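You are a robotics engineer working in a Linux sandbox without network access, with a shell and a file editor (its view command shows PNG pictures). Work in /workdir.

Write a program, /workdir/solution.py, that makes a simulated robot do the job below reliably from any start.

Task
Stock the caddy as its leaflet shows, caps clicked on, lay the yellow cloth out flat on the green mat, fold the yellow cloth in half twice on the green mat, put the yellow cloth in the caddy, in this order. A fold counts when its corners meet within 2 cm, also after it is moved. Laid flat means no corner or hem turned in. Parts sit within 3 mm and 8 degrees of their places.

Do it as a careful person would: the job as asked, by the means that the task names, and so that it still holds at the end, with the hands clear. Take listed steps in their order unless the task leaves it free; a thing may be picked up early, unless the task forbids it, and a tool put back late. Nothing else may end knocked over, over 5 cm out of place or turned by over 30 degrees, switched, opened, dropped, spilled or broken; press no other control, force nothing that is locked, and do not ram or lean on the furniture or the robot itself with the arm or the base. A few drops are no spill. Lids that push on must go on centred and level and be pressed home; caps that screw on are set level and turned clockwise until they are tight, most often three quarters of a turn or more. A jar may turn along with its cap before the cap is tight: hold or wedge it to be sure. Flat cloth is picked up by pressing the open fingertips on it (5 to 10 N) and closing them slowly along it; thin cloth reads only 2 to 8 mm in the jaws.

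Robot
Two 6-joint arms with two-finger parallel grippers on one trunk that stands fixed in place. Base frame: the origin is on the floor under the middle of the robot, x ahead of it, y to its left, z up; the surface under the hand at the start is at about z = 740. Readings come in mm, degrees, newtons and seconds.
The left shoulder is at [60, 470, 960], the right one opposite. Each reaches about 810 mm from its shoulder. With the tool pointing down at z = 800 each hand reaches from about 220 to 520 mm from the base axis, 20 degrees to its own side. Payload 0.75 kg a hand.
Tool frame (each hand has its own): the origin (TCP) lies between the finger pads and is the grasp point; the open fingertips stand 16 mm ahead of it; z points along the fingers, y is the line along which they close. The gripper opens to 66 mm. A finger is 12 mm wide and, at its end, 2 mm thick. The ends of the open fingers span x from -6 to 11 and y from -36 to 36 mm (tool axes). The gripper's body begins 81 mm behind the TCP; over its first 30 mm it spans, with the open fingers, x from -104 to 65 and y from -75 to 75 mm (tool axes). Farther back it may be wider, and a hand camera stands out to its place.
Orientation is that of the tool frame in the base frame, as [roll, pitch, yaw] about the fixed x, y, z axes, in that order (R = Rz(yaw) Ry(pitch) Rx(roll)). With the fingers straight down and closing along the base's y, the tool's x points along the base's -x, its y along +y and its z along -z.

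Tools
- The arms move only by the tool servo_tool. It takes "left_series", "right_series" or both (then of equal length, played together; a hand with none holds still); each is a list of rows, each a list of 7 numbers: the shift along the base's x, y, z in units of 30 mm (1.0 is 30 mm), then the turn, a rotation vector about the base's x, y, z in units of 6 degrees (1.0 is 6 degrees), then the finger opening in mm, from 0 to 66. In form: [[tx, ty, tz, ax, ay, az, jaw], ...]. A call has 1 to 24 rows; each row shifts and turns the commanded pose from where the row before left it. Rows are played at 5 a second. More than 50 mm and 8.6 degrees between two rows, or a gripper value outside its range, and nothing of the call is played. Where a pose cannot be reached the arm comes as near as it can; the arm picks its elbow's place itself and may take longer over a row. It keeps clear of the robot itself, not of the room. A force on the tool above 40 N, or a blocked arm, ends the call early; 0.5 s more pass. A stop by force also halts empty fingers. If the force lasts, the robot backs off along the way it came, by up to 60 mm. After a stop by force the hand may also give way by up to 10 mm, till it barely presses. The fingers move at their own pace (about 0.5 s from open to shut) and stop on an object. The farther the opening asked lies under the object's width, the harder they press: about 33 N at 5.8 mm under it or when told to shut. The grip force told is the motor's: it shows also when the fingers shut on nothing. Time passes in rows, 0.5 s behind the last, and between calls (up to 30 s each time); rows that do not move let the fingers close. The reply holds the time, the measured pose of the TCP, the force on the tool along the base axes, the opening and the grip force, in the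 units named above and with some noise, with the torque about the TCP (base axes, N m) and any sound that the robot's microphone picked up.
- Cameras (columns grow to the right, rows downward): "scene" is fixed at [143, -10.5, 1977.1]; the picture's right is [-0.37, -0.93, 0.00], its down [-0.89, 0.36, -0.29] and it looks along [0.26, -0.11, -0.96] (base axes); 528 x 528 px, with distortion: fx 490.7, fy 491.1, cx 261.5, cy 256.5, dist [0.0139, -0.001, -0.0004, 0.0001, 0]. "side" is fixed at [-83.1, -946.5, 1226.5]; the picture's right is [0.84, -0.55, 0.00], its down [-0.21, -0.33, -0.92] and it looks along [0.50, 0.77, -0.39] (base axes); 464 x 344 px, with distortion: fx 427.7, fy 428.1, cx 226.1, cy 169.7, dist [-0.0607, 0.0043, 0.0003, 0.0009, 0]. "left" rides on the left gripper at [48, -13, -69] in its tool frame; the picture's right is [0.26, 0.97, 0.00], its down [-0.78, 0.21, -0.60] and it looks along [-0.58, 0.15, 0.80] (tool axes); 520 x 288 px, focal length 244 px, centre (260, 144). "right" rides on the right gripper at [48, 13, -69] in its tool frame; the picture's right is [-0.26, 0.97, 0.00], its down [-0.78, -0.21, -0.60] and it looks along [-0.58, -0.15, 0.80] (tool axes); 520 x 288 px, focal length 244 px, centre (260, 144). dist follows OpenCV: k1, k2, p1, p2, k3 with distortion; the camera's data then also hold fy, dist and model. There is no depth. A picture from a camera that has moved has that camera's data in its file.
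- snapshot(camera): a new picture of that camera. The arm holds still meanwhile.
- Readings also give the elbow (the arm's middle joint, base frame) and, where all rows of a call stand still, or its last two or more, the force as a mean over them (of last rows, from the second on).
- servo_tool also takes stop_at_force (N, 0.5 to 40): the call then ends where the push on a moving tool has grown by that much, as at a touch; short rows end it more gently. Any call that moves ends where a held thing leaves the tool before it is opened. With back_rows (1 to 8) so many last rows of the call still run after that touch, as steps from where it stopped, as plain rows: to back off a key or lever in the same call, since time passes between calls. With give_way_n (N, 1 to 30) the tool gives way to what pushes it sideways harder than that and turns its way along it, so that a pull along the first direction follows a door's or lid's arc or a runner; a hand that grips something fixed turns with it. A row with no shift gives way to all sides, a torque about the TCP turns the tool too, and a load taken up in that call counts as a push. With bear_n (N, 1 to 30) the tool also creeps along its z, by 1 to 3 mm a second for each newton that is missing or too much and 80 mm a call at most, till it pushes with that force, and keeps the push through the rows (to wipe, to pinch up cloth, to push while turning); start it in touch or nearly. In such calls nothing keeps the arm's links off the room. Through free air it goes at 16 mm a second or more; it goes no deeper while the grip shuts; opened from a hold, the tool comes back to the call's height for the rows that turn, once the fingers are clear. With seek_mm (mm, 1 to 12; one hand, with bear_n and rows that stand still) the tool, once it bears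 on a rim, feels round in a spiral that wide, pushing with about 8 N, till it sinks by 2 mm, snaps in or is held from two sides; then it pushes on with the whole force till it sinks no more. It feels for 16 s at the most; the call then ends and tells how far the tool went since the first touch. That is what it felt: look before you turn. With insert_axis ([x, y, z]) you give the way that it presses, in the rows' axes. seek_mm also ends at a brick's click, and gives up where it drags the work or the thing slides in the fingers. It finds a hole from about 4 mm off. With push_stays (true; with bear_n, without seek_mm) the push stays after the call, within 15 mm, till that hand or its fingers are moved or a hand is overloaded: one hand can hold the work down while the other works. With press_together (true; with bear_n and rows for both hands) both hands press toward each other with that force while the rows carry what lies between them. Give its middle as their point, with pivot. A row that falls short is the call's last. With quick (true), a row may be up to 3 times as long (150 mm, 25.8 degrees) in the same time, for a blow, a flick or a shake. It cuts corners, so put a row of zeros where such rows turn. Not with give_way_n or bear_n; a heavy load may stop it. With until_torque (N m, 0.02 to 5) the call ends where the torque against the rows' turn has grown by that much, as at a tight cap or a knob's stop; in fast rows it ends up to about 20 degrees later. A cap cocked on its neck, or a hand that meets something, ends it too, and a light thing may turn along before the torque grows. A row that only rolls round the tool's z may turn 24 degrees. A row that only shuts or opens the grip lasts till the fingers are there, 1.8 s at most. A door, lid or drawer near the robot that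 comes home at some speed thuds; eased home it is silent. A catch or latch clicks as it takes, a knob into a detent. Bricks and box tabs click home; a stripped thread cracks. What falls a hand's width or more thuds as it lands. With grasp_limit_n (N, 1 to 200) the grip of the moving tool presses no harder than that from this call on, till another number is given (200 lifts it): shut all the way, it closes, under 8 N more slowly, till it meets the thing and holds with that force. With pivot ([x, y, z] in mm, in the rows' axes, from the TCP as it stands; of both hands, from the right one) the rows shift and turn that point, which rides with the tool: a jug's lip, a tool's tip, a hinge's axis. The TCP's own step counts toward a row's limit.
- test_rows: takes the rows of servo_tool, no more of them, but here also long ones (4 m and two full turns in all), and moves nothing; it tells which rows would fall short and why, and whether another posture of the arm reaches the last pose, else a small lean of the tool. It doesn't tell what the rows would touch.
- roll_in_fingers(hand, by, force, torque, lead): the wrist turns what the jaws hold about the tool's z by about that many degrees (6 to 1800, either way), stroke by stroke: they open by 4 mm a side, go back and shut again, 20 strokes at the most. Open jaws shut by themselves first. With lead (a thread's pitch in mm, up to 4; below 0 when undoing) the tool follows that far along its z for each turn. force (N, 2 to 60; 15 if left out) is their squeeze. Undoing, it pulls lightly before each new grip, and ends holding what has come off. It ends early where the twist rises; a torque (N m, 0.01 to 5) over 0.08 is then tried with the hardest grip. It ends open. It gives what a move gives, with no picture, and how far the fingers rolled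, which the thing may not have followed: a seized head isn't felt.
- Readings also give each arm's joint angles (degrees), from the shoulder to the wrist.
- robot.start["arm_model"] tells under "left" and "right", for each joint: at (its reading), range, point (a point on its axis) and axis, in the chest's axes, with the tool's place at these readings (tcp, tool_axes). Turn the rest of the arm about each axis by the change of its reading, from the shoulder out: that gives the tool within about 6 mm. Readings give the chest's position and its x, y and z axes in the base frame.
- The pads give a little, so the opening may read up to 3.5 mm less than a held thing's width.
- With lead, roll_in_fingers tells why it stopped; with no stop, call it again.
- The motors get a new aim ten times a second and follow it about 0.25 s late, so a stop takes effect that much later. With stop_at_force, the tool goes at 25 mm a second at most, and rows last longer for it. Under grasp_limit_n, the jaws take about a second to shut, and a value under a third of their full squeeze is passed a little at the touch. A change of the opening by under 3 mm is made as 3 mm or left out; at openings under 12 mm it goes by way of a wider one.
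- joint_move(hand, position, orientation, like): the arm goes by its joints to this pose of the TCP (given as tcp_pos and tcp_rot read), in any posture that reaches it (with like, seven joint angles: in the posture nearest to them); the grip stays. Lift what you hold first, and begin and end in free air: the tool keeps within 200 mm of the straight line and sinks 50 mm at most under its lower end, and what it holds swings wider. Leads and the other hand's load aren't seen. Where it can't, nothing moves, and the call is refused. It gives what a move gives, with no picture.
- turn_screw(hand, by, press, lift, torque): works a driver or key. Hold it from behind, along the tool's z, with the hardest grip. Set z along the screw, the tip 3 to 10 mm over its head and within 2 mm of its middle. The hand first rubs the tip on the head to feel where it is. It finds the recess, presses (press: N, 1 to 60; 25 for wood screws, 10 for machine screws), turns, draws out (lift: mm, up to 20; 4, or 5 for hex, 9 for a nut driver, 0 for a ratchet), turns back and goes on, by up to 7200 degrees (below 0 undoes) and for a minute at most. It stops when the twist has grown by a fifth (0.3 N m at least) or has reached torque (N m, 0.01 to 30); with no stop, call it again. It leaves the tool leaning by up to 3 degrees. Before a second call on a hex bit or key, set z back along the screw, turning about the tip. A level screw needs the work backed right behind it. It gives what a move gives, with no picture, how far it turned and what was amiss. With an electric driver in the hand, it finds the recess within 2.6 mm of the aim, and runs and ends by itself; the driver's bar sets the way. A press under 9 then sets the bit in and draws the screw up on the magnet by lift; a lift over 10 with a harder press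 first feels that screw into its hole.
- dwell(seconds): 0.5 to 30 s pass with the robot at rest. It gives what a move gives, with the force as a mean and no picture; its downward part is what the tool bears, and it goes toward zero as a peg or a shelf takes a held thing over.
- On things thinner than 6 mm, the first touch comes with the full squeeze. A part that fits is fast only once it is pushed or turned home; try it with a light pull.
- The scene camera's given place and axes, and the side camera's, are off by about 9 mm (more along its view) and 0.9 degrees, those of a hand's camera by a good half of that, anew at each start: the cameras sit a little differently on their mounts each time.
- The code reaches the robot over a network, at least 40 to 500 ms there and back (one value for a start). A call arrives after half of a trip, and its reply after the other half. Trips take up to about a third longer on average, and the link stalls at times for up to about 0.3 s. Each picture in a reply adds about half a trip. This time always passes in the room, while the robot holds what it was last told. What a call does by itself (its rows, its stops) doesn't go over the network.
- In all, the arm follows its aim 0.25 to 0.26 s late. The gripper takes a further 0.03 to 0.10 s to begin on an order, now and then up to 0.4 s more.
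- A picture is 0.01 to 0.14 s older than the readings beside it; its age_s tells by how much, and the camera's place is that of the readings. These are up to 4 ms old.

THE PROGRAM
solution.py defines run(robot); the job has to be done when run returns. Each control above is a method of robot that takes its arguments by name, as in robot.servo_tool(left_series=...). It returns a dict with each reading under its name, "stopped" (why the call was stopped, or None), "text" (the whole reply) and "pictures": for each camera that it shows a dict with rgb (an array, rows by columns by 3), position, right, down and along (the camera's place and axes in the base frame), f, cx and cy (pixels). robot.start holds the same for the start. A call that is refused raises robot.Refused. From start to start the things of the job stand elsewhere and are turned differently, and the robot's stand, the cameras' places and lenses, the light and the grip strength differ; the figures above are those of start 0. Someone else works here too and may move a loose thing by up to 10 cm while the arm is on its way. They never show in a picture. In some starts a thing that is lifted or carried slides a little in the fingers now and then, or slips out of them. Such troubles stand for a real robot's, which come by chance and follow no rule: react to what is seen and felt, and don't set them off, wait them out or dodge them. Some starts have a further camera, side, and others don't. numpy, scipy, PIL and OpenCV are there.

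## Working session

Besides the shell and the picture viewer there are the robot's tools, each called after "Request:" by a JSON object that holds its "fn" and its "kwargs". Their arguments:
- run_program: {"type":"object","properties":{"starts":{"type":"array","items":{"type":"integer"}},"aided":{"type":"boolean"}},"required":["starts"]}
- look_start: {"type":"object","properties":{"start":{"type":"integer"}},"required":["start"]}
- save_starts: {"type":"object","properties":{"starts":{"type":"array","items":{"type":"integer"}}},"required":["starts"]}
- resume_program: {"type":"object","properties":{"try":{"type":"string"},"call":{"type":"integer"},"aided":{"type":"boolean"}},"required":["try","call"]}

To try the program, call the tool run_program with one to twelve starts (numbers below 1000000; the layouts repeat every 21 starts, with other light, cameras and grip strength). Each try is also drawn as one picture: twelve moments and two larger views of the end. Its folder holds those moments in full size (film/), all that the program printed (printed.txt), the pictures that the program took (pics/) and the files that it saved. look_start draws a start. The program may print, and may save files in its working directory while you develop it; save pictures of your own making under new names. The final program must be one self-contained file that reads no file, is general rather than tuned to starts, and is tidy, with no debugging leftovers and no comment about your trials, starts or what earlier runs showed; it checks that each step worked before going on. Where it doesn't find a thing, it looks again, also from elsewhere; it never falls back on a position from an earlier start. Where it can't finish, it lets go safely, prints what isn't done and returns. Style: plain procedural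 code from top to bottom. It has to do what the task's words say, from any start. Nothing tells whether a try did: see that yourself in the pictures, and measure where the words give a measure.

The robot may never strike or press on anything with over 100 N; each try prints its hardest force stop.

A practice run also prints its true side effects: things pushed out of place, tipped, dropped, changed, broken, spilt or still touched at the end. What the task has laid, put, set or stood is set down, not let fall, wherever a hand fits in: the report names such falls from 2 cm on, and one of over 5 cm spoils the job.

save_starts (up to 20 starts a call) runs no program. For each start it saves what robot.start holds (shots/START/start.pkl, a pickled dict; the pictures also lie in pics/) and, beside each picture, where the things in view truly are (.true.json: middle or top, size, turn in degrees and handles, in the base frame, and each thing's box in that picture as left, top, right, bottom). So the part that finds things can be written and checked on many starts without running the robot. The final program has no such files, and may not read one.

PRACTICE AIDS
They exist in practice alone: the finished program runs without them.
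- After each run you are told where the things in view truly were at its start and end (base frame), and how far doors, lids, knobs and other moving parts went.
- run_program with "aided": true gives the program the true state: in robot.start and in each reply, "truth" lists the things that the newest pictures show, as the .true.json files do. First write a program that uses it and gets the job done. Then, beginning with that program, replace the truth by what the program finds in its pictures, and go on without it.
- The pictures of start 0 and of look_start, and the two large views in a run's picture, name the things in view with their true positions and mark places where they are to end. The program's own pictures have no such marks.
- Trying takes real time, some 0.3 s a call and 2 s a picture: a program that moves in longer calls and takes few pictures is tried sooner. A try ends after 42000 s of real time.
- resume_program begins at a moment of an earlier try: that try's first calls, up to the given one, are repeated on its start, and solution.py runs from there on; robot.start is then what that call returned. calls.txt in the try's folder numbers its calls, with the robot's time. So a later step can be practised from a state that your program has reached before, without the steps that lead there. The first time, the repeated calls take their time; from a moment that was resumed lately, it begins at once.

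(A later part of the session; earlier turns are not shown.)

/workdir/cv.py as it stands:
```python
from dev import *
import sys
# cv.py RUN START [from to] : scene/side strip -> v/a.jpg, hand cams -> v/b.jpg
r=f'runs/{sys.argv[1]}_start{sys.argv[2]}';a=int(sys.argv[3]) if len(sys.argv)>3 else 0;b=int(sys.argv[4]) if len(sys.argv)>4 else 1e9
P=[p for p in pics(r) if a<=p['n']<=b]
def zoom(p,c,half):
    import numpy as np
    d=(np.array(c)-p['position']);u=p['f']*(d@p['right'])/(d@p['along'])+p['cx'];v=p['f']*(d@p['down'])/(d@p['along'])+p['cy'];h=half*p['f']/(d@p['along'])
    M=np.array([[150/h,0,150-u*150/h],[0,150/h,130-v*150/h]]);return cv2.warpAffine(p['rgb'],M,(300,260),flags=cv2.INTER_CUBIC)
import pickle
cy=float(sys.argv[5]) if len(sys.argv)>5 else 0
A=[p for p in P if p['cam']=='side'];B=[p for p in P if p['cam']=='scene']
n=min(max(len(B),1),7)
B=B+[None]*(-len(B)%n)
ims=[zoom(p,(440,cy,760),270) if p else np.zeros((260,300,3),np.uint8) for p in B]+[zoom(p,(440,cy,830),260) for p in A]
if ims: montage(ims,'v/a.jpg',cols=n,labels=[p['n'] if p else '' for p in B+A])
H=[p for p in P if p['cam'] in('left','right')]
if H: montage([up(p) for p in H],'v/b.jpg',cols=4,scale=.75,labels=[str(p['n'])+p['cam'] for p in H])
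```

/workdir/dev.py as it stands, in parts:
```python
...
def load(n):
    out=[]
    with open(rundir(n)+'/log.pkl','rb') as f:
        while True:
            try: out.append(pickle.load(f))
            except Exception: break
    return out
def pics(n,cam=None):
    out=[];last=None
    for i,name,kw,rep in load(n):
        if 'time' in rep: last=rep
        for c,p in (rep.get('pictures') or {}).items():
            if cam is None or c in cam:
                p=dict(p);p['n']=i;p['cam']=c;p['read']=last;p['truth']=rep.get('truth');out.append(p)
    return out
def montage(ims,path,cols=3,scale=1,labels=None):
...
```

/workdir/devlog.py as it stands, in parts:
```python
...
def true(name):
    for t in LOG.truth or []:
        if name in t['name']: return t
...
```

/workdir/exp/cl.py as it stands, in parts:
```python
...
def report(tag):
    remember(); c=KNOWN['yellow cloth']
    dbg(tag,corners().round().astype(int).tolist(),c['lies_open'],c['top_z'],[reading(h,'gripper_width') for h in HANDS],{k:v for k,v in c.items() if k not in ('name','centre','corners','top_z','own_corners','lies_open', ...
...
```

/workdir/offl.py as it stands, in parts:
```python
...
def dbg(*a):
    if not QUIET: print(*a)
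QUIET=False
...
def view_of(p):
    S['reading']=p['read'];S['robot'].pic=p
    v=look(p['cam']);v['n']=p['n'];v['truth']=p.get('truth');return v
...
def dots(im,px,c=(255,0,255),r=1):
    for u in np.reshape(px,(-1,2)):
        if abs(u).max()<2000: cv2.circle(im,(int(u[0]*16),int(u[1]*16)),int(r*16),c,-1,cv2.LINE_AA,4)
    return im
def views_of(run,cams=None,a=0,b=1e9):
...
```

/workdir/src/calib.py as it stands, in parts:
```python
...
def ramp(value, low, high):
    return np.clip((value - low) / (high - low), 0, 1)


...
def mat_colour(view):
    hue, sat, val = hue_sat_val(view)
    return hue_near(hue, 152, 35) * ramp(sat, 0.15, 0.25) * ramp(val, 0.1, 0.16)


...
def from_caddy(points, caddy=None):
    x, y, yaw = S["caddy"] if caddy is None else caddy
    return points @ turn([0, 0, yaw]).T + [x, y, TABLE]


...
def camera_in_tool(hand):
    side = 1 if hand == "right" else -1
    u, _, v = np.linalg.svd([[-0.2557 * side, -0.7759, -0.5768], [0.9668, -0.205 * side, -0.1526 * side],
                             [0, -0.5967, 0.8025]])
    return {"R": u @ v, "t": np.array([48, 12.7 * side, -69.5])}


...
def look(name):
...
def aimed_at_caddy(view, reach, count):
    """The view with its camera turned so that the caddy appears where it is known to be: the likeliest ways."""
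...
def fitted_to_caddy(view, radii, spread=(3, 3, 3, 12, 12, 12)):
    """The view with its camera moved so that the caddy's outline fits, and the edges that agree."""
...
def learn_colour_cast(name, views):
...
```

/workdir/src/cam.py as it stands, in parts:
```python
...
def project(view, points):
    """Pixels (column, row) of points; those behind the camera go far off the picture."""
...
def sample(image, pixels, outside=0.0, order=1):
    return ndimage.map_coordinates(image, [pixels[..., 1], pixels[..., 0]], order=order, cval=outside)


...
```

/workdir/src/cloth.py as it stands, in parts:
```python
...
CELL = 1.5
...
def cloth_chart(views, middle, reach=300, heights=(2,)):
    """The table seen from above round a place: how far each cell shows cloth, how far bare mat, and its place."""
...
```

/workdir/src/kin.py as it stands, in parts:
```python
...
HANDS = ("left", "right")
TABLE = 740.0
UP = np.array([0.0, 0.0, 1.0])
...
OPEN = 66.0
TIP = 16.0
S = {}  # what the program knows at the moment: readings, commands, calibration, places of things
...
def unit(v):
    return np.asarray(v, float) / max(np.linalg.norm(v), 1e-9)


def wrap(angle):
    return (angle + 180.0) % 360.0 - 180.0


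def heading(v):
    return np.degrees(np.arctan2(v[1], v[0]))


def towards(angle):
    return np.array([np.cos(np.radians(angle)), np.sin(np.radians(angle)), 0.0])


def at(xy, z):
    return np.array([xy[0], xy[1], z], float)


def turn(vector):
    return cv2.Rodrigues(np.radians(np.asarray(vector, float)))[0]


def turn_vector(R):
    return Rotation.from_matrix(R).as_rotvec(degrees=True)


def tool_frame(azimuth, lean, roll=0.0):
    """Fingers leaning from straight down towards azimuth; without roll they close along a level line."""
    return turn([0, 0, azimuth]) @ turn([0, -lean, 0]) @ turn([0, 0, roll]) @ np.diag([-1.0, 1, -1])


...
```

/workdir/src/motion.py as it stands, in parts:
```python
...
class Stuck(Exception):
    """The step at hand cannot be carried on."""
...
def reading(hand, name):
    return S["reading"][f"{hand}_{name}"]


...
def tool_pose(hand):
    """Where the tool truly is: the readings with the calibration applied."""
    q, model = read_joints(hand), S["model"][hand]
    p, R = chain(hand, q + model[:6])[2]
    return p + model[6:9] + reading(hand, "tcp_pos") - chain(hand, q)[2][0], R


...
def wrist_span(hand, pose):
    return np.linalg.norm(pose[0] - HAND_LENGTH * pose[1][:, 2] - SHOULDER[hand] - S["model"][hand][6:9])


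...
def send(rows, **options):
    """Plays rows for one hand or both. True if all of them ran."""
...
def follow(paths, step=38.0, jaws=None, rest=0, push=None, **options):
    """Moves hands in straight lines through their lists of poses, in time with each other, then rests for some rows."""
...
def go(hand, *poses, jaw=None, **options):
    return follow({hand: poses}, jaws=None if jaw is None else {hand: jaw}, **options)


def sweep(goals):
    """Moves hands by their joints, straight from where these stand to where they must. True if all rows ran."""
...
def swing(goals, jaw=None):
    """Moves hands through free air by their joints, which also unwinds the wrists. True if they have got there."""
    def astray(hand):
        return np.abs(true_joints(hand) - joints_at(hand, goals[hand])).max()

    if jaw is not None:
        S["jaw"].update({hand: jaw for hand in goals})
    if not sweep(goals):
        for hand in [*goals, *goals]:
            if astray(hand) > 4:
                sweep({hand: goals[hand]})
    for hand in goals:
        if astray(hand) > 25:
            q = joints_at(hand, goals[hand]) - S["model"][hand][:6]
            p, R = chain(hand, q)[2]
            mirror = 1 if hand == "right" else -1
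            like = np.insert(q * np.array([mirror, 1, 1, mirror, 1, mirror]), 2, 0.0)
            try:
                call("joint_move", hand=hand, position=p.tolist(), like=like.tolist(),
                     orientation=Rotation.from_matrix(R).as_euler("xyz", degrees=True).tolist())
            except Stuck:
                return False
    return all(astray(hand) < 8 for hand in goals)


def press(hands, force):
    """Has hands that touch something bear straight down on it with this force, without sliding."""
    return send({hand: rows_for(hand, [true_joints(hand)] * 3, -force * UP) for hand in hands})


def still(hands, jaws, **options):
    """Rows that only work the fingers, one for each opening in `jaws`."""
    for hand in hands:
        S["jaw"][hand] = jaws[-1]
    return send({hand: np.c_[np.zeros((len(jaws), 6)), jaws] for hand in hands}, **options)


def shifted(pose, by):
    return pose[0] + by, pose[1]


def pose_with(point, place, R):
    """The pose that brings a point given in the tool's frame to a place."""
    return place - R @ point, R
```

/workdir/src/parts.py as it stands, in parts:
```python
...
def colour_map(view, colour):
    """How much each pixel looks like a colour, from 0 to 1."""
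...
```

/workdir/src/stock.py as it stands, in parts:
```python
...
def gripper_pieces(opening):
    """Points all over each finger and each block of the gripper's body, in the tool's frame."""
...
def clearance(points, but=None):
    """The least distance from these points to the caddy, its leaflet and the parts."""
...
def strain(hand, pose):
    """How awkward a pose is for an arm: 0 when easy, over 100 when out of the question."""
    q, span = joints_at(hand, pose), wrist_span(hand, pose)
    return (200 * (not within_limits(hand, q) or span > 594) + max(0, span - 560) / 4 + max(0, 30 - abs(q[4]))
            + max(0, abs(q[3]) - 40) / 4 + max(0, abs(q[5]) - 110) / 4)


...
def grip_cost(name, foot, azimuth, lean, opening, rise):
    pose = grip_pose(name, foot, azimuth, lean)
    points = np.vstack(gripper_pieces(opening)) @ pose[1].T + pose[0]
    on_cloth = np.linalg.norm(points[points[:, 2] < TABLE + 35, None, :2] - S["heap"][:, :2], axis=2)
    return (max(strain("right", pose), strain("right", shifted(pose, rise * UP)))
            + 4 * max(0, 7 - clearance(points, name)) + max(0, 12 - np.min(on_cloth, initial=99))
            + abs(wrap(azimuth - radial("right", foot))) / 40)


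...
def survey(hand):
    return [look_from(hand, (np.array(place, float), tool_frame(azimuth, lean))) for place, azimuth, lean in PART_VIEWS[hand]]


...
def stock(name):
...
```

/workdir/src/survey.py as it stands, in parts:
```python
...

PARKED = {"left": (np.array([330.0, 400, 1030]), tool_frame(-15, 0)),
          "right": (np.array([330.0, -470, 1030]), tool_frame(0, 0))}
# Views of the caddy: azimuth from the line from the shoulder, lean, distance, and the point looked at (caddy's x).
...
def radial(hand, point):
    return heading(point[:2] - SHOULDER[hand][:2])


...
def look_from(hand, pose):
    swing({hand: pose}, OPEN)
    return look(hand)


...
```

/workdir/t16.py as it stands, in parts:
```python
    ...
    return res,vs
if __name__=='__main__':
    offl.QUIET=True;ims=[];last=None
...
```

View /workdir/v/a.jpg

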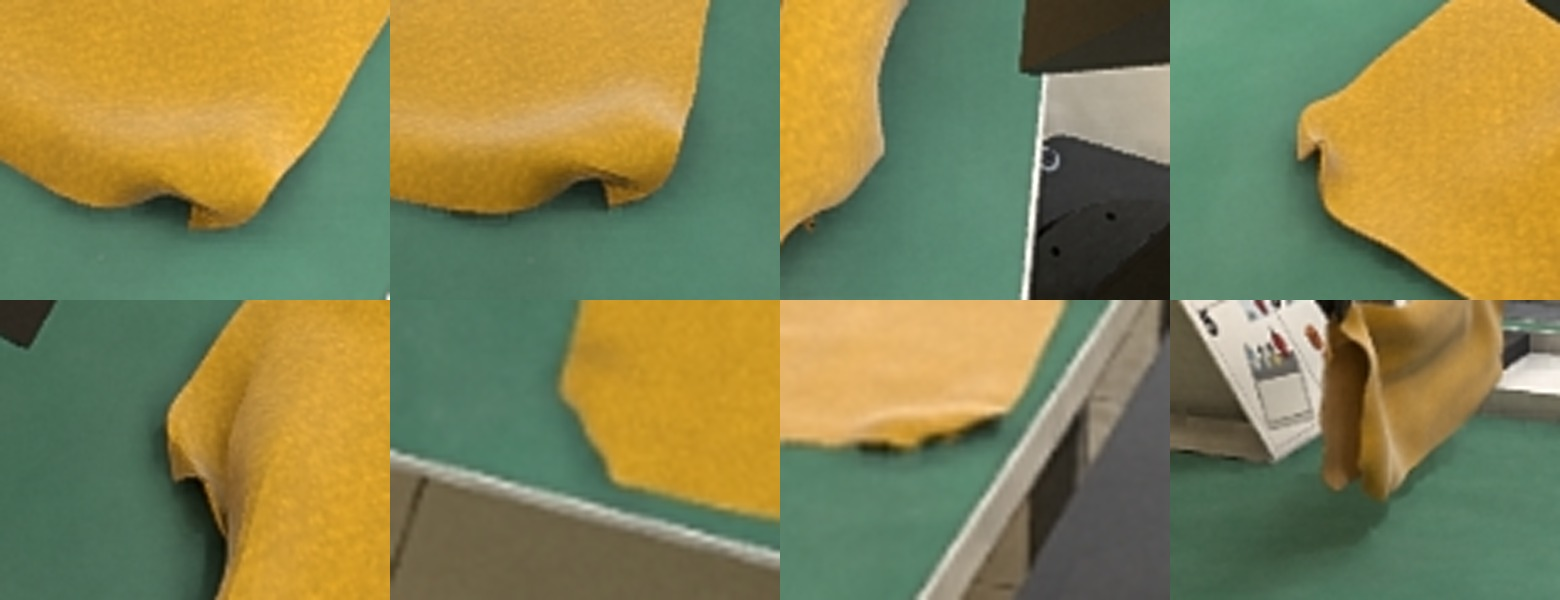

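```bash
cd /workdir && cat > t20.py <<'E'
from dev import *
import pickle,json
ims=[];lab=[]
for s in range(20):
    d=pickle.load(open(f'shots/{s}/start.pkl','rb'));p=d['pictures']['scene']
    T=json.load(open(glob.glob(f'shots/{s}/**/*scene*.true.json',recursive=True)[0]));T=T if isinstance(T,list) else T.get('things',T)
    c=[t for t in T if t['name']=='yellow cloth'][0]
    xs=c['centre'][0]+np.arange(150,-150,-1.25);ys=c['centre'][1]+np.arange(150,-150,-1.25)
    P=np.dstack([*np.meshgrid(xs,ys,indexing='ij'),np.full((240,240),755.)])-p['position']
    z=P@p['along'];u=p['f']*(P@p['right'])/z+p['cx'];v=p['f']*(P@p['down'])/z+p['cy']
    ims.append(cv2.remap(p['rgb'],u.astype('f4'),v.astype('f4'),cv2.INTER_CUBIC));lab.append(s)
montage(ims,'v/a.jpg',cols=7,labels=lab)
E
python3 t20.py
```

```text
(no output)
```

View /workdir/v/a.jpg

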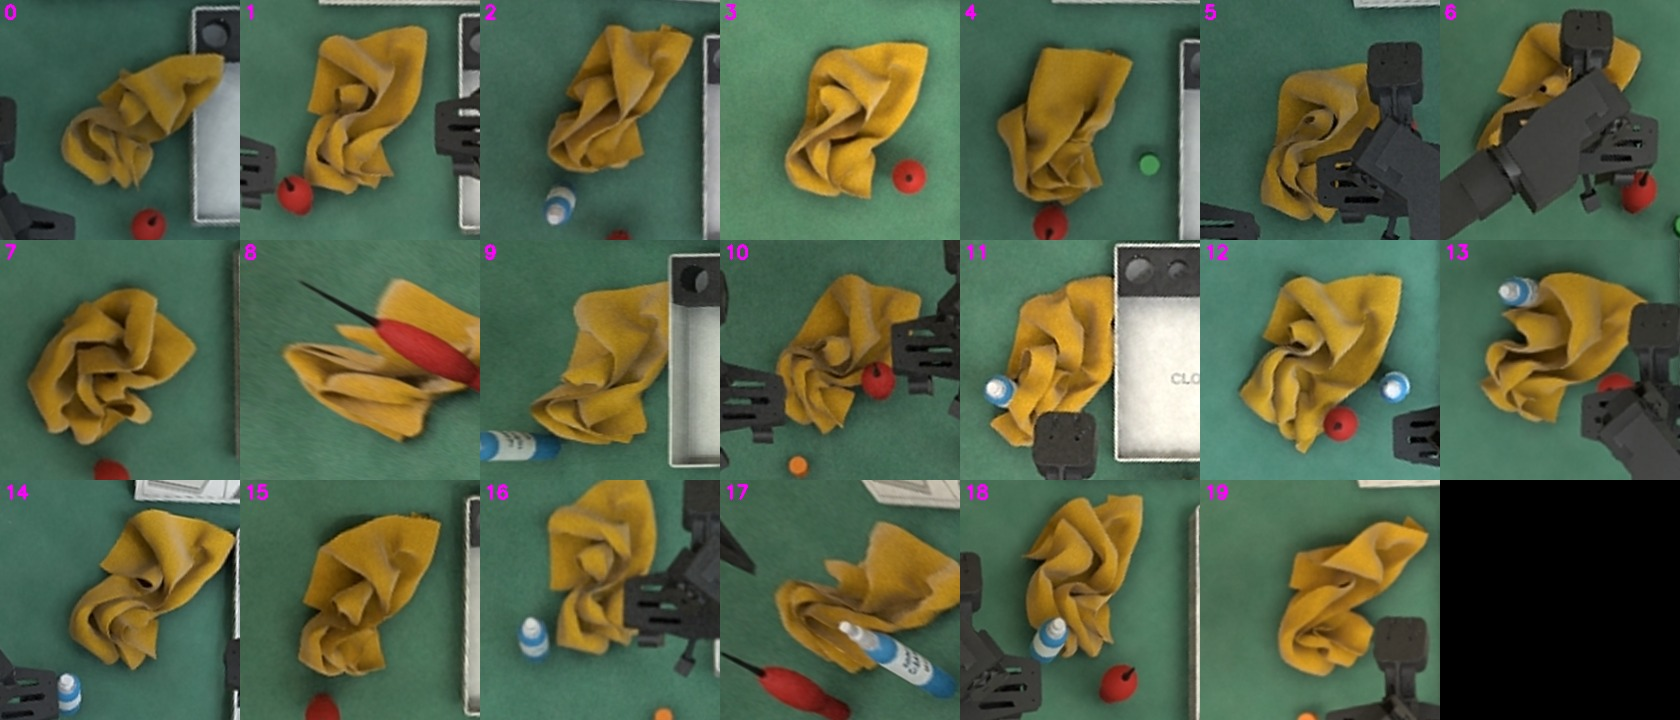

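```bash
cd /workdir && python3 cv.py 020 1 45 70 && cat > t21.py <<'E'
from offl import *
V,K=views_of('runs/019_start1',None,21,25)
S['front']=S['caddy'][0]-242
print(S['caddy'],[v['name'] for v in V])
sc=fitted_to_caddy(aimed_at_caddy(V[2],2.5,1)[0],(6,4,2.5));print(len(sc[1][0]),sc[0]['t']-V[2]['t'])
ims=[]
T=[t for v in V for t in v['truth'] or [] if t['name']=='yellow cloth'][0];c=from_caddy(np.array(T['own_corners'])-at(K['c0'],TABLE))
for v in V[:2]+[sc[0]]:
    ch=cloth_chart([v],np.array([410,50,740.]),210);im=np.uint8(np.dstack([ch[0],ch[1],0*ch[0]])*255);im=cv2.resize(im,None,fx=2,fy=2)
    dots(im,((c-ch[2][0,0])[:,1::-1]/CELL+.25)*2,(0,0,255),2);ims.append(im[::-1,::-1])
montage(ims,'v/a.jpg',cols=3)
E
python3 t21.py
```

```text
[ 487.3 -253.7    0.5] ['left', 'right', 'scene']
193 [-3.89  2.64  7.8 ]
```

View /workdir/v/b.jpg

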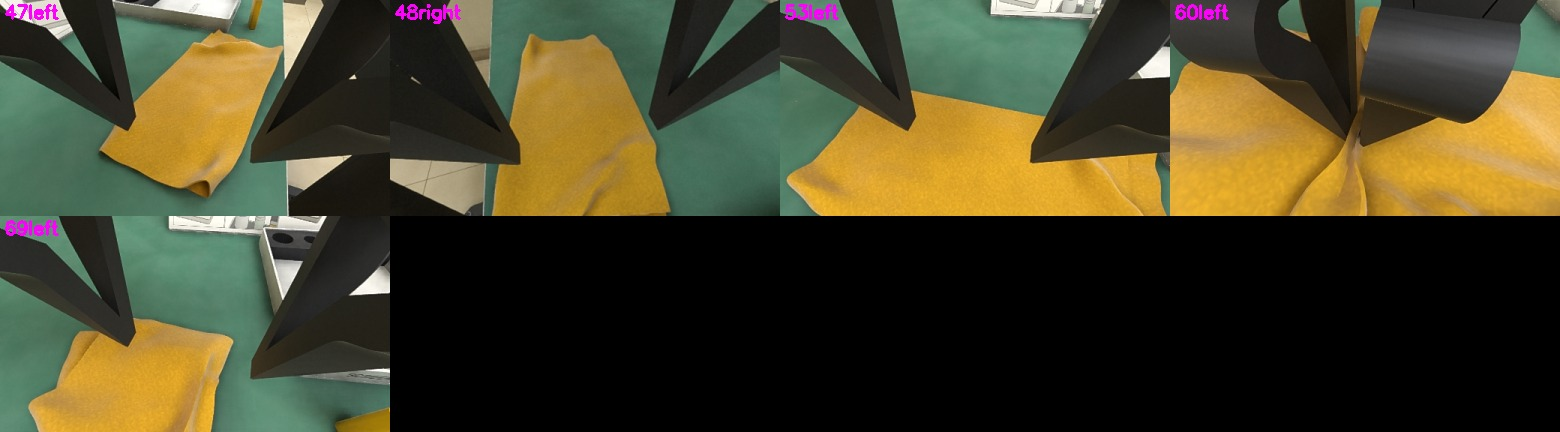

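View /workdir/v/a.jpg

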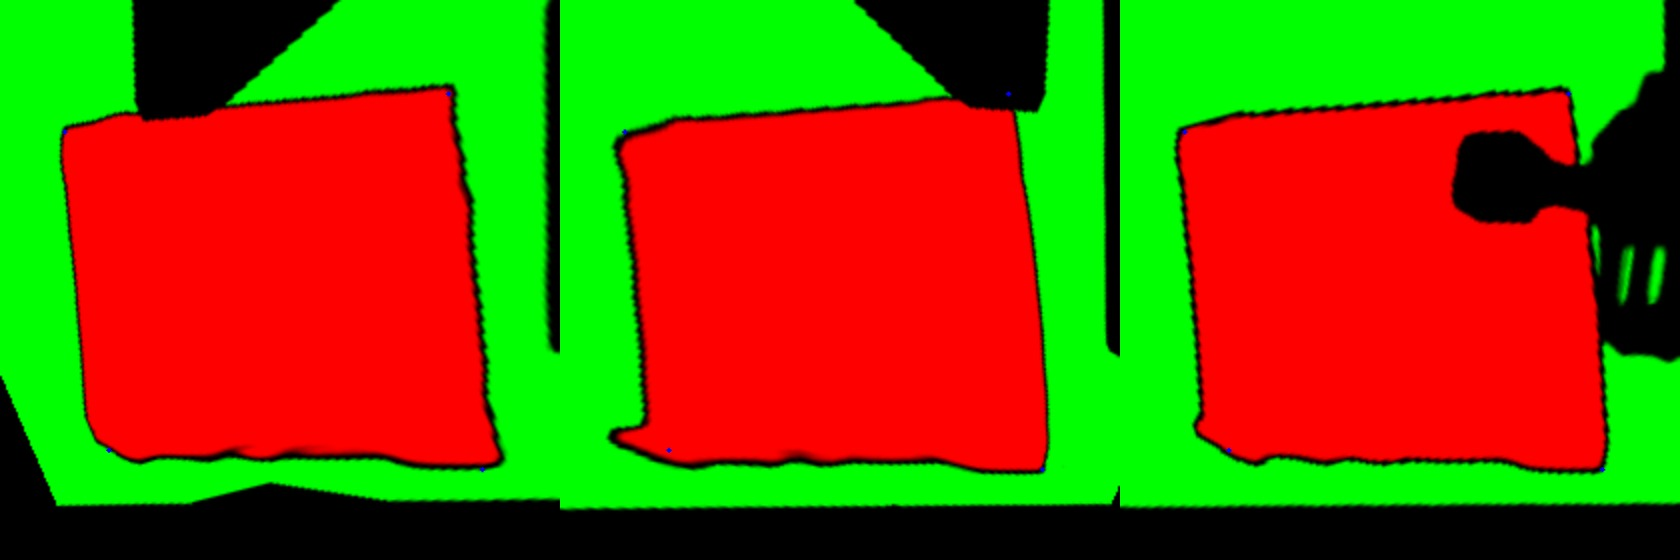

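```bash
cd /workdir && cat > t22.py <<'E'
from offl import *
for r in ('020_start1','018_start1','014_start1','014_start7','017_start1'):
    for i,name,kw,rep in load('runs/'+r):
        for k,v in rep.items():
            if 'out of reach' in k and 'joint' in v:
                h=k.split()[0];print(r,i,h,v[13:33],rep[h+'_joint angles'],rep[h+'_tcp_pos'])
E
python3 t22.py | awk 'NR<=8 || NR%4==0' | head -16
```

```text
020_start1 70 left  joint 5 at its end  [60.4, 22.4, 0.0, 40.9, 0.2, 123.4, -10.7] [263.9, 109.7, 1150.7]
020_start1 71 left  joint 5 at its end  [60.5, 15.8, 0.0, 48.8, -0.9, 124.0, -15.1] [249.2, 140.3, 1163.6]
020_start1 72 left  joint 5 at its end  [60.7, 14.4, 0.0, 50.3, -1.8, 124.1, -17.2] [246.9, 147.1, 1166.5]
020_start1 74 right 1: joint 5 at its en [55.8, 19.3, 0.0, 44.6, -6.8, 125.4, -18.0] [296.6, -156.4, 1159.1]
020_start1 76 right  joint 5 at its end  [57.1, 19.4, 0.0, 44.5, -6.9, 125.4, -18.6] [289.8, -151.1, 1158.6]
020_start1 77 right  joint 5 at its end  [58.4, 19.5, 0.0, 44.6, -6.9, 125.5, -18.6] [282.1, -145.9, 1157.9]
018_start1 56 right  joint 2 at its end  [46.3, 69.6, 0.0, 28.2, 12.5, 46.3, -26.6] [532.4, 70.0, 809.9]
018_start1 57 right  joint 2 at its end  [46.3, 69.4, 0.0, 26.7, 12.4, 46.9, -26.5] [534.8, 72.9, 821.4]
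018_start1 68 right  joint 2 at its end  [46.3, 69.2, 0.0, 26.3, 12.2, 48.2, -26.0] [534.1, 71.0, 823.9]
018_start1 76 right  joint 2 at its end  [46.4, 70.1, 0.0, 31.0, 12.9, 45.2, -26.8] [525.6, 65.0, 786.1]
018_start1 82 right  joint 2 at its end  [46.5, 69.8, 0.0, 28.1, 13.2, 44.6, -26.9] [533.7, 75.1, 812.2]
```

```bash
cd /workdir
cat > src/cloth.py <<'E'

# ---------------------------------------------------------------- seeing the cloth

SIDE = 290.0
CELL = 1.5
LEFTWARD = {"left": 1, "right": -1}
HEAPED, FLAT = (2, 12, 24, 36), (2,)  # the heights at which the cloth is looked for


def learn_scene():
    """Puts the scene camera right on the caddy, and finds the mat's front edge with it."""
    raw = look("scene")
    fits = [fitted_to_caddy(view, (6, 4, 2.5)) for view in aimed_at_caddy(raw, 2.5, 3)]
    view = max(fits, key=lambda fit: len(fit[1][0]))[0]
    S["model"]["scene"] = np.r_[turn_vector(raw["R"].T @ view["R"]), raw["R"].T @ (view["t"] - raw["t"])]
    learn_colour_cast("scene", [view])
    xs, ys = S["caddy"][0] + np.arange(-330, -140), S["caddy"][1] + np.arange(-100, 400, 20)
    places = np.dstack([*np.meshgrid(xs, ys), np.full((len(ys), len(xs)), TABLE)])
    mat = ndimage.minimum_filter1d(sample(mat_colour(view), project(view, places)) > 0.5, 9)
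    S["front"] = np.percentile([xs[row.argmax()] - 4 for row in mat if row.any()], 30)
    dbg("scene", S["model"]["scene"], [len(f[1][0]) for f in fits], S["front"], S["caddy"])


def on_mat(depth, aside):
    """The place on the mat so far behind its front edge and so far left of the caddy's middle."""
    return np.array([S["front"] + depth, S["caddy"][1] + aside, TABLE])


def cloth_chart(views, middle, heights, reach=330):
    """The table seen from above round a place: which cells hold the cloth, and where the first cell lies."""
    steps = np.arange(-reach, reach, CELL)
    places = np.dstack([*np.meshgrid(middle[0] + steps, middle[1] + steps), np.full((len(steps),) * 2, TABLE)])
    maps = [np.dstack([colour_map(view, colour) * view["free"] for colour in ("cloth", "mat")]).astype(np.float32)
            for view in views]
    cloth = 0
    for height in heights:
        seen = np.max([cv2.remap(both, project(view, places + height * UP).astype(np.float32), None, cv2.INTER_LINEAR)
                       for view, both in zip(views, maps)], 0)
        cloth = np.maximum(cloth, np.minimum(seen[..., 0], 1 - seen[..., 1]))
    labels, count = ndimage.label(ndimage.binary_closing((cloth > 0.35) & (places[..., 0] > S["front"]), iterations=2))
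    largest = 1 + np.argmax(np.bincount(labels.ravel(), minlength=2)[1:])
    return ndimage.binary_fill_holes(labels == largest), places[0, 0]


def on_cloth(chart, points):
    return sample(chart[0], (points - chart[1])[..., :2] / CELL, order=0) > 0


def area_of(chart):
    """The cloth's outline as a share of its whole area."""
    return chart[0].sum() * (CELL / SIDE)**2


def middle_of(chart):
    return chart[1] + CELL * at(ndimage.center_of_mass(chart[0])[::-1], 0)


def crossing(chart, start, direction):
    """Where a line from a point on the cloth leaves it."""
    line = start + np.arange(0, 90, 0.5)[:, None] * direction
    return line[np.argmin(on_cloth(chart, line))]


def outline_of(chart):
    """Points 2 mm apart round the cloth, anticlockwise."""
    contour = max(cv2.findContours(chart[0].astype(np.uint8), cv2.RETR_EXTERNAL, cv2.CHAIN_APPROX_NONE)[0], key=len)
    points = chart[1] + CELL * np.c_[ndimage.gaussian_filter1d(contour[::-1, 0] + 0.0, 1, axis=0, mode="wrap"), np.zeros(len(contour))]
    way = np.r_[0, np.cumsum(np.linalg.norm(np.diff(points, axis=0), axis=1))]
    return np.column_stack([np.interp(np.arange(0, way[-1], 2), way, column) for column in points.T])


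def tips_of(outline):
    """The outline's points that stick out: index, direction inwards, and how unlike a clean corner each is."""
    def arms(reach):
        return [(np.roll(outline, k, 0) - outline) / np.linalg.norm(np.roll(outline, k, 0) - outline, axis=1)[:, None]
                for k in (-reach, reach)]

    angles = [np.degrees(np.arctan2(np.cross(a, b)[:, 2], (a * b).sum(1))) % 360 for a, b in map(arms, (7, 14, 26))]
    sharpness = (angles[0] + angles[1]) / 2
    found = np.flatnonzero((sharpness == ndimage.minimum_filter1d(sharpness, 25, mode="wrap")) & (sharpness < 155))
    inwards = np.add(*arms(14))
    return [(i, unit(inwards[i]), np.mean([max(angle[i] - 97, 0.6 * (87 - angle[i]), 0) for angle in angles])) for i in found]


def rectangle_of(outline):
    """The corners, anticlockwise, of the four straight sides that fit an outline, and how far each lies off it."""
    corners = np.c_[cv2.boxPoints(cv2.minAreaRect(outline[:, :2].astype(np.float32))), np.full(4, TABLE)]
    corners = corners[np.argsort([heading(corner - corners.mean(0)) for corner in corners])]
    for width in (25, 8):
        lines = []
        for a, b in zip(corners, np.roll(corners, -1, 0)):
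            share, off = (outline - a) @ (b - a) / np.sum((b - a)**2), np.cross(unit(b - a), outline - a)[:, 2]
            near = (np.abs(share - 0.5) < 0.44) & (np.abs(off) < width)
            slope, start = np.polyfit(share[near], off[near], 1) if near.sum() > 15 else (0, 0)
            ends = [[*(end + by * np.cross(UP, unit(b - a)))[:2], 1] for end, by in ((a, start), (b, start + slope))]
            lines.append(np.cross(*ends))
        meets = np.cross(np.roll(lines, 1, 0), lines)
        corners = np.c_[meets[:, :2] / meets[:, 2:], np.full(4, TABLE)]
    rim = np.vstack([np.linspace(a, b, 60, endpoint=False) for a, b in zip(corners, np.roll(corners, -1, 0))])
    gaps = np.linalg.norm(rim[:, None] - outline, axis=2)
    return corners, max(gaps.min(1).max(), gaps.min(0).max())


def sides_of(corners):
    return np.linalg.norm(np.roll(corners, -1, 0) - corners, axis=1)


def overlook(hand, middle):
    """A pose from which a hand's camera has the whole cloth in view, from the hand's own side."""
    camera, options = camera_in_tool(hand), []
    for azimuth in range(40, 111, 14):
        for lean in range(-8, 21, 7):
            for distance in (400, 450, 500):
                R = tool_frame(-azimuth * LEFTWARD[hand], lean)
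                pose = pose_with(camera["t"] + distance * camera["R"][:, 2], middle - 30 * R[:, 0], R)
                options.append((strain(hand, pose) + abs(azimuth - 82) / 5 + abs(lean) / 3 + abs(distance - 480) / 12, pose))
    return min(options, key=lambda option: option[0])[1]


def find_cloth():
    """Looks at the cloth with the scene camera and both hands' cameras. Returns the views and its middle."""
    swing(PARKED, OPEN)
    views = [look("scene")]
    for search in (None, on_mat(200, 300), on_mat(200, 560), on_mat(170, 0)):
        if search is not None:
            hand = "left" if search[1] > S["caddy"][1] + 100 else "right"
            views.append(look_from(hand, overlook(hand, search)))
        chart = cloth_chart(views, on_mat(250, 270), (10,), 520)
        if area_of(chart) > 0.05:
            break
    else:
        raise Stuck("the cloth is nowhere to be seen")
    middle = middle_of(chart)
    swing({hand: overlook(hand, middle) for hand in HANDS}, OPEN)
    return views[:1] + [look(hand) for hand in HANDS], middle


def has_moved(views, middle, hands):
    """True if these hands' cameras now see bare mat where the views showed the cloth."""
    before = ndimage.binary_erosion(cloth_chart(views, middle, HEAPED)[0], iterations=7)
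    now = cloth_chart(views + [look(hand) for hand in hands], middle, HEAPED)[0]
    dbg("lost", round((before & ~now).sum() * CELL**2))
    return (before & ~now).sum() * CELL**2 > 400


# ---------------------------------------------------------------- handling the cloth

FINGERTIP = np.array([5.0, 0, TIP])
PINCH_OPENING = 50.0
GRIPPER = np.vstack(gripper_pieces(PINCH_OPENING))


def tip_pose(place, azimuth, lean):
    """The pose that puts the lowest part of the fingers' ends at a place."""
    return pose_with(FINGERTIP + [np.clip(lean / 3, -5, 5), 0, 0], place, tool_frame(azimuth, lean))


def tip_of(hand):
    p, R = tool_pose(hand)
    return p + R @ FINGERTIP


def holds(hand):
    return 0.5 < reading(hand, "gripper_width") < 25


def stance(hand, places, azimuth):
    """How awkward it is to have the fingertips at these places with this azimuth, and the best lean for it."""
    options = []
    for lean in range(0, 41, 5):
        poses = [tip_pose(place, azimuth, lean) for place in places]
        cost = lean / 4 + max(strain(hand, pose) for pose in poses)
        if cost < min(options, default=(999,))[0]:
            room = min(clearance(GRIPPER @ pose[1].T + pose[0]) for pose in poses)
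            options.append((cost + 12 * max(0, 10 - room), lean))
    return min(options)


def hands_apart(poses):
    clouds = [GRIPPER[::3] @ R.T + p for p, R in poses.values()]
    return np.linalg.norm(clouds[0][:, None] - clouds[1], axis=2).min()


def hover(poses, opening):
    return swing({hand: shifted(pose, 110 * UP) for hand, pose in poses.items()}, opening)


def touch_down(poses, force):
    """Brings the fingertips down on the cloth and has them bear on it. False if something was in the way."""
    return all(follow({hand: [shifted(pose, height * UP)] for hand, pose in poses.items()}, step=26)
               for height in (28, 10, 1)) and press(poses, force)


def lift_off(hands, by=110):
    follow({hand: [shifted(tool_pose(hand), by * UP)] for hand in hands}, step=30)


def pinch(poses, force=7):
    """Presses the open fingertips on the cloth at these poses and closes them slowly along it. True if all hold it."""
    if touch_down(poses, force):
        opening = max(S["jaw"][hand] for hand in poses)
        rows = np.array([[0, 0, -0.004, 0, 0, 0, jaw] for jaw in [*np.arange(opening - 4, 3, -4), 0]])
        send({hand: rows for hand in poses}, grasp_limit_n=200)
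        still(poses, [0, 0])
    dbg("pinch", [(h, tip_of(h) - poses[h][0] - poses[h][1] @ FINGERTIP, reading(h, "gripper_width")) for h in poses])
    return all(holds(hand) for hand in poses)


def let_go(hands):
    """Opens the fingers and draws them back along their own line."""
    still(hands, [12, 20, 28, 34])
    follow({hand: [shifted(tool_pose(hand), -25 * tool_pose(hand)[1][:, 2])] for hand in hands}, step=14)
    lift_off(hands)


def slide(strokes, force=6):
    """Presses shut fingertips on the cloth and draws it along. A stroke is a start and an end for a hand."""
    starts = {}
    for hand, stroke in strokes.items():
        (cost, lean), azimuth = min((stance(hand, stroke, radial(hand, stroke[0]) + by), radial(hand, stroke[0]) + by)
                                    for by in (0, 25, -25, 50, -50))
        if cost < 150:
            starts[hand] = tip_pose(stroke[0], azimuth, lean)
    if starts and hover(starts, 0) and touch_down(starts, force):
        follow({hand: [shifted(tool_pose(hand), strokes[hand][1] - strokes[hand][0])] for hand in starts},
               step=8, push=-force * UP)
        dbg("slid", [(h, tip_of(h) - strokes[h][1]) for h in starts])
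        lift_off(starts)


def held_line():
    """The middle of the line between both hands' fingertips, the yaw square to it, and half its length."""
    left, right = tip_of("left"), tip_of("right")
    return (left + right) / 2, wrap(heading(left - right) - 90), np.linalg.norm(left - right) / 2


def stretch():
    """Draws the hands apart until the cloth between them holds them back."""
    for step in range(16):
        _, yaw, before = held_line()
        done = follow({hand: [shifted(tool_pose(hand), 7 * side * towards(yaw + 90))] for hand, side in LEFTWARD.items()})
        half = held_line()[2]
        if not done or step and half - before < 4.5 or half > 0.62 * SIDE:
            break
    dbg("stretched", step, round(2 * half))


def carried(hand, place, R):
    """A pose with the fingertips at a place, tipped away from the shoulder as far as the arm's reach asks."""
    across = np.cross(towards(radial(hand, place)), UP)
    for by in range(0, 60, 2):
        pose = pose_with(FINGERTIP, place, turn(by * across) @ R)
        if wrist_span(hand, pose) < 578:
            break
    return pose


def carry(stations, half, step=28):
    """Leads a line held by both hands through stations: its middle, the yaw square to it, and the fingers' tilt."""
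    lean = max(6, (110 - half) * 0.7)
    return follow({hand: [carried(hand, middle + side * half * towards(yaw + 90),
                                  turn(-tilt * towards(yaw + 90)) @ tool_frame(yaw - 87 * side, lean))
                          for middle, yaw, tilt in stations] for hand, side in LEFTWARD.items()}, step=step)


def trail(end, direction, length, tilt=0):
    """The way, with the fingers' tilt, that lays down what hangs so far from the fingertips and ends at a place."""
    return [(end - back * length * direction + height * UP, share * tilt)
            for back, height, share in ((1.1, length + 25, 0), (1.08, length, 0), (0.88, 0.82 * length, 0.3),
                                        (0.45, 0.34 * length + 8, 0.8), (0.18, 0.1 * length + 16, 1), (0, 20, 1))]


def set_down(hands):
    """Lowers whatever these hands hold of the cloth onto the mat, and lets go."""
    for hand in hands:
        if holds(hand):
            (_, R), tip, goal = tool_pose(hand), tip_of(hand), on_mat(150, 280 + 70 * LEFTWARD[hand])
            if tip[2] > TABLE + 30:
                go(hand, *[carried(hand, at(goal, z), tool_frame(radial(hand, goal), 0)) for z in (max(tip[2], TABLE + 150), TABLE + 35)], step=28)
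        let_go([hand])
        swing({hand: PARKED[hand]}, OPEN)
E
cat > src/fold.py <<'E'

# ---------------------------------------------------------------- spreading the cloth

def tip_grip(hand, chart, tip, inward, azimuth, turns):
    """The cost and pose of the best pinch at a tip of the cloth: one finger just off its rim, the other on it."""
    options = [(999, None)]
    for by in turns:
        across = towards(azimuth + by + 90)
        across *= np.sign(across @ inward)
        rim = crossing(chart, tip + 17 * inward + 6 * across, -across)
        under = rim + across * np.array([[20], [44], [44], [44]]) + towards(azimuth + by) * np.array([[0], [0], [5], [-5]])
        cost, lean = stance(hand, [rim + 19 * across], azimuth + by)
        options.append((cost + abs(by) / 5 + 25 * np.sum(~on_cloth(chart, under)), tip_pose(rim + 19 * across, azimuth + by, lean)))
    return min(options, key=lambda option: option[0])


def tip_costs(outline, avoided):
    """The outline's tips, each made the dearer the nearer it is to places that are to be avoided."""
    return [(i, inward, cost + sum(30 * ramp(np.linalg.norm((outline[i] - place)[:2]), 75, 45) for place in avoided))
            for i, inward, cost in tips_of(outline)]


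def best_hem(chart, avoided):
    """Grips for both hands at the ends of what looks most like a hem: cost, poses, and the hem's length."""
    outline, hems = outline_of(chart), []
    tips = tip_costs(outline, avoided)
    for a in tips:
        for b in tips:
            chord = outline[b[0]] - outline[a[0]]
            length = np.linalg.norm(chord)
            if 160 < length < SIDE + 20:
                between = np.roll(outline, -a[0], 0)[:(b[0] - a[0]) % len(outline)]
                off = np.cross(between - outline[a[0]], unit(chord))[:, 2]
                hems.append((a[2] + b[2] + 0.7 * off.max() - 0.15 * off.min() + 0.15 * abs(SIDE - length), a, b, length))
    best = (999, None, 0)
    for cost, a, b, length in sorted(hems, key=lambda hem: hem[0])[:6]:
        for left, right in ((a, b), (b, a)):
            along = outline[right[0]] - outline[left[0]]
            if cost < best[0] and along[1] < 0.2 * length:
                grips = {hand: tip_grip(hand, chart, outline[tip[0]], tip[1], heading(side * along), range(-60, 61, 15))
                         for (hand, side), tip in zip(LEFTWARD.items(), (left, right))}
                poses = {hand: grip[1] for hand, grip in grips.items()}
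                total = cost + 0.5 * sum(grip[0] for grip in grips.values()) + 3 * max(0, 45 - hands_apart(poses))
                best = min(best, (total, poses, length), key=lambda option: option[0])
    return best


def best_tip(chart, avoided):
    """The hand and pose for the tip of the cloth that is best taken by one hand."""
    outline, options = outline_of(chart), []
    for i, inward, cost in tip_costs(outline, avoided):
        for hand in HANDS:
            effort, pose = tip_grip(hand, chart, outline[i], inward, radial(hand, outline[i]), range(-80, 81, 20))
            options.append((cost + 0.7 * effort + 60 * (hand == "right"), hand, pose))
    return min(options, key=lambda option: option[0])


def trail_out(hand):
    """Lifts the cloth by the tip that one hand holds and trails it out on the mat beside the caddy."""
    tip, R = tip_of(hand), tool_pose(hand)[1]
    start = on_mat(185, max(200, -40 - S["caddy"][1]))
    if hand == "left":
        path = [place for place, _ in trail(start + [0, 390, 0], towards(90), 360)]
    else:
        path = [start + 200 * UP, start + [-60, 40, 35]]
    poses = [carried(hand, place, tool_frame(radial(hand, place), 0)) for place in path]
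    return go(hand, carried(hand, tip + 70 * UP, R), carried(hand, at(tip, TABLE + 220), R), *poses, step=32) and holds(hand)


def lay_by_hem(length, middle):
    """Lifts the cloth by the hem that both hands hold and lays it out, hem first. Returns the way it went, or None."""
    line, yaw, half = held_line()
    direction = towards(0) * np.sign((line - middle) @ towards(yaw))
    above = on_mat(175, 280)
    shares = np.linspace(0, 1, 6)[1:]
    if not carry([(line + 60 * UP, yaw, 0)] + [(line + share * (above - line) + (100 + 230 * share**0.6) * UP, yaw * (1 - share), 0)
                                               for share in shares], half):
        return None
    if length < SIDE - 10:
        stretch()
        half = held_line()[2]
    end = on_mat(330 if direction[0] > 0 else 25, 280)
    done = carry([(place, 0, tilt) for place, tilt in trail(end, direction, 255)], half, 26)
    return direction if done and all(holds(hand) for hand in HANDS) else None


def smooth(corners, direction):
    """Draws the cloth against a direction by the two corners on that side, which pulls out the hem opposite."""
    pair = sorted(sorted(corners, key=lambda corner: corner @ direction)[:2], key=lambda corner: -corner[1])
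    across, strokes = unit(pair[0] - pair[1]), {}
    for (hand, side), corner in zip(LEFTWARD.items(), pair):
        start = corner + 24 * direction - 22 * side * across
        strokes[hand] = start, start - 55 * direction + 10 * side * across
    slide(strokes)


def is_flat(corners, flaw):
    diagonals = np.linalg.norm(corners[:2] - corners[2:], axis=1)
    return flaw < 8 and sides_of(corners).min() > SIDE - 13 and abs(diagonals[0] - diagonals[1]) < 22


def spread_cloth():
    """Lays the cloth out flat. Returns its corners, with the views that show them."""
    avoided, laid = [], None
    for attempt in range(14):
        views, middle = find_cloth()
        chart = cloth_chart(views, middle, FLAT)
        corners, flaw = rectangle_of(outline_of(chart))
        report("see %d" % attempt); dbg("  area", round(area_of(chart), 2), "flaw", round(flaw, 1), sides_of(corners).round())
        if is_flat(corners, flaw) and np.linalg.norm(middle - on_mat(175, 280)) < 70:
            return corners, views
        if laid is not None and area_of(chart) > 0.8 and sides_of(corners).min() > SIDE - 55:
            smooth(corners, laid)
            avoided, laid = [place - 40 * laid for place in avoided], None
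            continue
        chart, laid = cloth_chart(views, middle, HEAPED), None
        cost, poses, length = best_hem(chart, avoided)
        dbg("  hem", round(cost), round(length))
        if cost > 110:
            cost, hand, pose = best_tip(chart, avoided)
            poses = {hand: pose}
        dbg("  grips", round(cost), [(h, (p + R @ FINGERTIP).round()[:2], round(heading(-R[:, 0]))) for h, (p, R) in poses.items()])
        swing({hand: PARKED[hand] for hand in HANDS if hand not in poses})
        if not hover(poses, PINCH_OPENING):
            avoided += [pose[0] for pose in poses.values()]
            continue
        if has_moved(views, middle, poses):
            continue
        if not pinch(poses):
            avoided += [pose[0] for hand, pose in poses.items() if not holds(hand)]
            let_go(poses)
            continue
        laid = lay_by_hem(length, middle) if len(poses) == 2 else None
        if laid is None and not (len(poses) == 1 and trail_out(*poses)):
            set_down(poses)
            avoided = []
            continue
        avoided = [tip_of(hand) for hand in poses]
        let_go(poses)
    raise Stuck("the cloth could not be laid out flat")


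# ---------------------------------------------------------------- folding the cloth

def halfway_points(corners):
    """The middles of the cloth's left and right sides."""
    middles = (corners + np.roll(corners, -1, 0)) / 2
    return middles[middles[:, 1].argmax()], middles[middles[:, 1].argmin()]


def lay_fold(hand, end, tilt):
    """Lifts the fold that one hand holds and lays it down towards the robot."""
    tip, R = tip_of(hand), tool_pose(hand)[1]
    way = [(place, turn([0, -by, 0]) @ tool_frame(-90 * LEFTWARD[hand], 0)) for place, by in trail(end, towards(180), 130, tilt)]
    way = [(tip + 70 * UP, R), (tip + 175 * UP, R), (at(way[0][0], tip[2] + 175), way[0][1])] + way
    poses = [carried(hand, *station) for station in way]
    return go(hand, *poses[:3], step=24) and go(hand, *poses[3:], step=20) and holds(hand)


def fold_first(corners, views, tilt):
    """Pinches the middles of both side hems, so that the halves hang together, and lays them down."""
    left, right = halfway_points(corners)
    along, poses = unit(left - right), {}
    for (hand, side), point in zip(LEFTWARD.items(), (left, right)):
        place, azimuth = point - 14 * side * along, heading(-side * along)
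        poses[hand] = tip_pose(place, azimuth, stance(hand, [place], azimuth)[1])
    if not hover(poses, PINCH_OPENING) or has_moved(views, corners.mean(0), HANDS) or not pinch(poses):
        return False
    line, yaw, half = held_line()
    way = [(place, 0, by) for place, by in trail(on_mat(85, 280), towards(180), 125, tilt)]
    return (carry([(line + 80 * UP, yaw, 0), (line + 165 * UP, yaw, 0), way[0]], half + 1, 24) and carry(way[1:], half + 1, 20)
            and all(holds(hand) for hand in HANDS))


def fold_second(corners, views, tilt):
    """Pinches the strip in its middle, so that its halves hang together, and lays them down."""
    left, right = halfway_points(corners)
    place, azimuth = (left + right) / 2, heading(left - right) - 90
    pose = tip_pose(place, azimuth, stance("left", [place], azimuth)[1])
    swing({"right": PARKED["right"]})
    return (hover({"left": pose}, OPEN) and not has_moved(views, place, ["left"]) and pinch({"left": pose}, 9)
            and lay_fold("left", on_mat(85, max(205, -50 - S["caddy"][1])), tilt))
E
python3 - <<'E'
s=open('/workdir/src/survey.py').read()
s=s.replace("[330.0, 400, 1030]","[375.0, 430, 1010]").replace("[330.0, -470, 1030]","[375.0, -480, 1010]")
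open('/workdir/src/survey.py','w').write(s)
s=open('/workdir/src/motion.py').read()
s=s.replace("    if not sweep(goals):\n","    if goals and not sweep(goals):\n")
open('/workdir/src/motion.py','w').write(s)
s=open('/workdir/src/stock.py').read()
s=s.replace("on_cloth","to_heap")
open('/workdir/src/stock.py','w').write(s)
E
cat > t21.py <<'E'
from offl import *
import time
def draw(ch,extra=()):
    im=cv2.resize(np.uint8(np.dstack([ch[0]*200,ch[0]*160,ch[0]*0])+40),None,fx=1,fy=1)
    f=lambda p:(np.asarray(p)-ch[1])[...,:2]/CELL
    o=outline_of(ch)
    for p,c in extra: dots(im,f(p),c,2)
    im=np.ascontiguousarray(im.transpose(1,0,2)[::-1,::-1]);n=len(im)-1
    for i,inw,c in tips_of(o):
        u=n-f(o[i])[::-1];cv2.putText(im,'%d'%c,(int(u[0]),int(u[1])),0,.45,(0,255,255),1)
    return im
def fingers(poses): return [(np.array([p+R@[5,y,16] for y in(-25,25)]),(255,0,0) if h=='left' else (0,100,255)) for h,(p,R) in poses.items()]
if __name__=='__main__':
  ims=[]
  for run,a,b in (('019_start1',21,25),('019_start1',52,57),('018_start1',47,52),('018_start1',103,108),('014_start6',0,0),('014_start15',0,0)):
    V,K=views_of('runs/'+run,['left','right','scene'],a,b or 1e9)
    if not b:
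        sc=[v for v in V if v['name']=='scene'];sets=[[sc[0]],[sc[-1]]]
    else: sets=[V]
    for vs in sets:
        p=[p for p in pics('runs/'+run,['scene']) if p['n']==[v for v in vs if v['name']=='scene'][0]['n']][0];S['model']['scene']=np.zeros(6);S['robot'].pic=p;QUIET=True;learn_scene();vs=[v for v in vs if v['name']!='scene']+[view_of(p)]
        t=time.time();m=middle_of(cloth_chart(vs,on_mat(250,270),(10,),520));ch=cloth_chart(vs,m,FLAT,250);c,fl=rectangle_of(outline_of(ch));t1=time.time();ch=cloth_chart(vs,m,HEAPED,250);t2=time.time()
        cost,poses,l=best_hem(ch,[]);t3=time.time();c1,h,pose=best_tip(ch,[]);t4=time.time();[overlook(h,m) for h in HANDS]
        print(run,S['front'].round(),round(area_of(ch),2),round(fl),sides_of(c).round(),round(cost),round(l),round(c1),h,np.diff([t,t1,t2,t3,t4,time.time()]))
        ims.append(draw(ch,[(c,(255,255,255))]+(fingers(poses) if poses else [])+[(p,(255,0,255)) for p,_ in fingers({h:pose})]))
  montage(ims,'v/a.jpg',cols=4)
E
python3 t21.py
```

```text
scene [-0.48 -0.16 -0.32 -4.15  0.6  -8.27] [193, 194, 202] 241.3 [ 487.3 -253.7    0.5]
019_start1 241.0 0.95 11 [283. 296. 249. 302.] 23 290 11 left [0.43 0.13 0.1  0.16 0.02]
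scene [-0.51 -0.2  -0.35 -3.02 -0.09 -7.83] [201, 194, 194] 242.3 [ 487.3 -253.7    0.5]
019_start1 242.0 0.53 30 [130. 316. 153. 304.] 27 302 11 left [0.24 0.13 0.03 0.17 0.02]
scene [-0.52 -0.18 -0.29 -3.36 -0.6  -6.49] [203, 207, 199] 242.3 [ 487.3 -253.7    0.5]
018_start1 242.0 0.45 48 [315. 177. 118. 256.] 50 264 7 left [0.22 0.09 0.05 0.09 0.02]
scene [-0.54 -0.18 -0.35 -3.52 -0.99 -7.56] [200, 198, 202] 242.3 [ 487.3 -253.7    0.5]
018_start1 242.0 0.2 15 [138. 141. 105. 133.] 171 169 3 left [0.23 0.1  0.19 0.12 0.02]
scene [-0.41  0.59 -0.71 -2.17 -0.69  1.86] [134, 140, 142] 249.2 [ 499.2 -252.7    1.1]
014_start6 249.0 0.12 29 [123.  76. 177.  76.] 274 194 22 left [0.15 0.04 0.1  0.14 0.02]
scene [-0.41  0.59 -0.66 -2.46 -0.62  2.27] [221, 222, 221] 249.39999999999998 [ 499.2 -252.7    1.1]
014_start6 249.0 0.41 69 [294. 158. 213. 159.] 62 276 7 left [0.13 0.04 0.06 0.22 0.02]
scene [-0.2  -0.21 -0.78  0.29 -3.39 13.06] [215, 219, 214] 248.7 [ 494.7 -258.6    0.1]
014_start15 249.0 0.29 23 [226. 139. 193. 110.] 118 243 8 left [0.13 0.05 0.16 0.2  0.03]
scene [-0.22 -0.2  -0.71  0.05 -3.6  13.41] [220, 225, 221] 250.0 [ 494.7 -258.6    0.1]
014_start15 250.0 0.53 25 [202. 171. 218. 241.] 111 224 6 left [0.13 0.05 0.2  0.17 0.02]
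```

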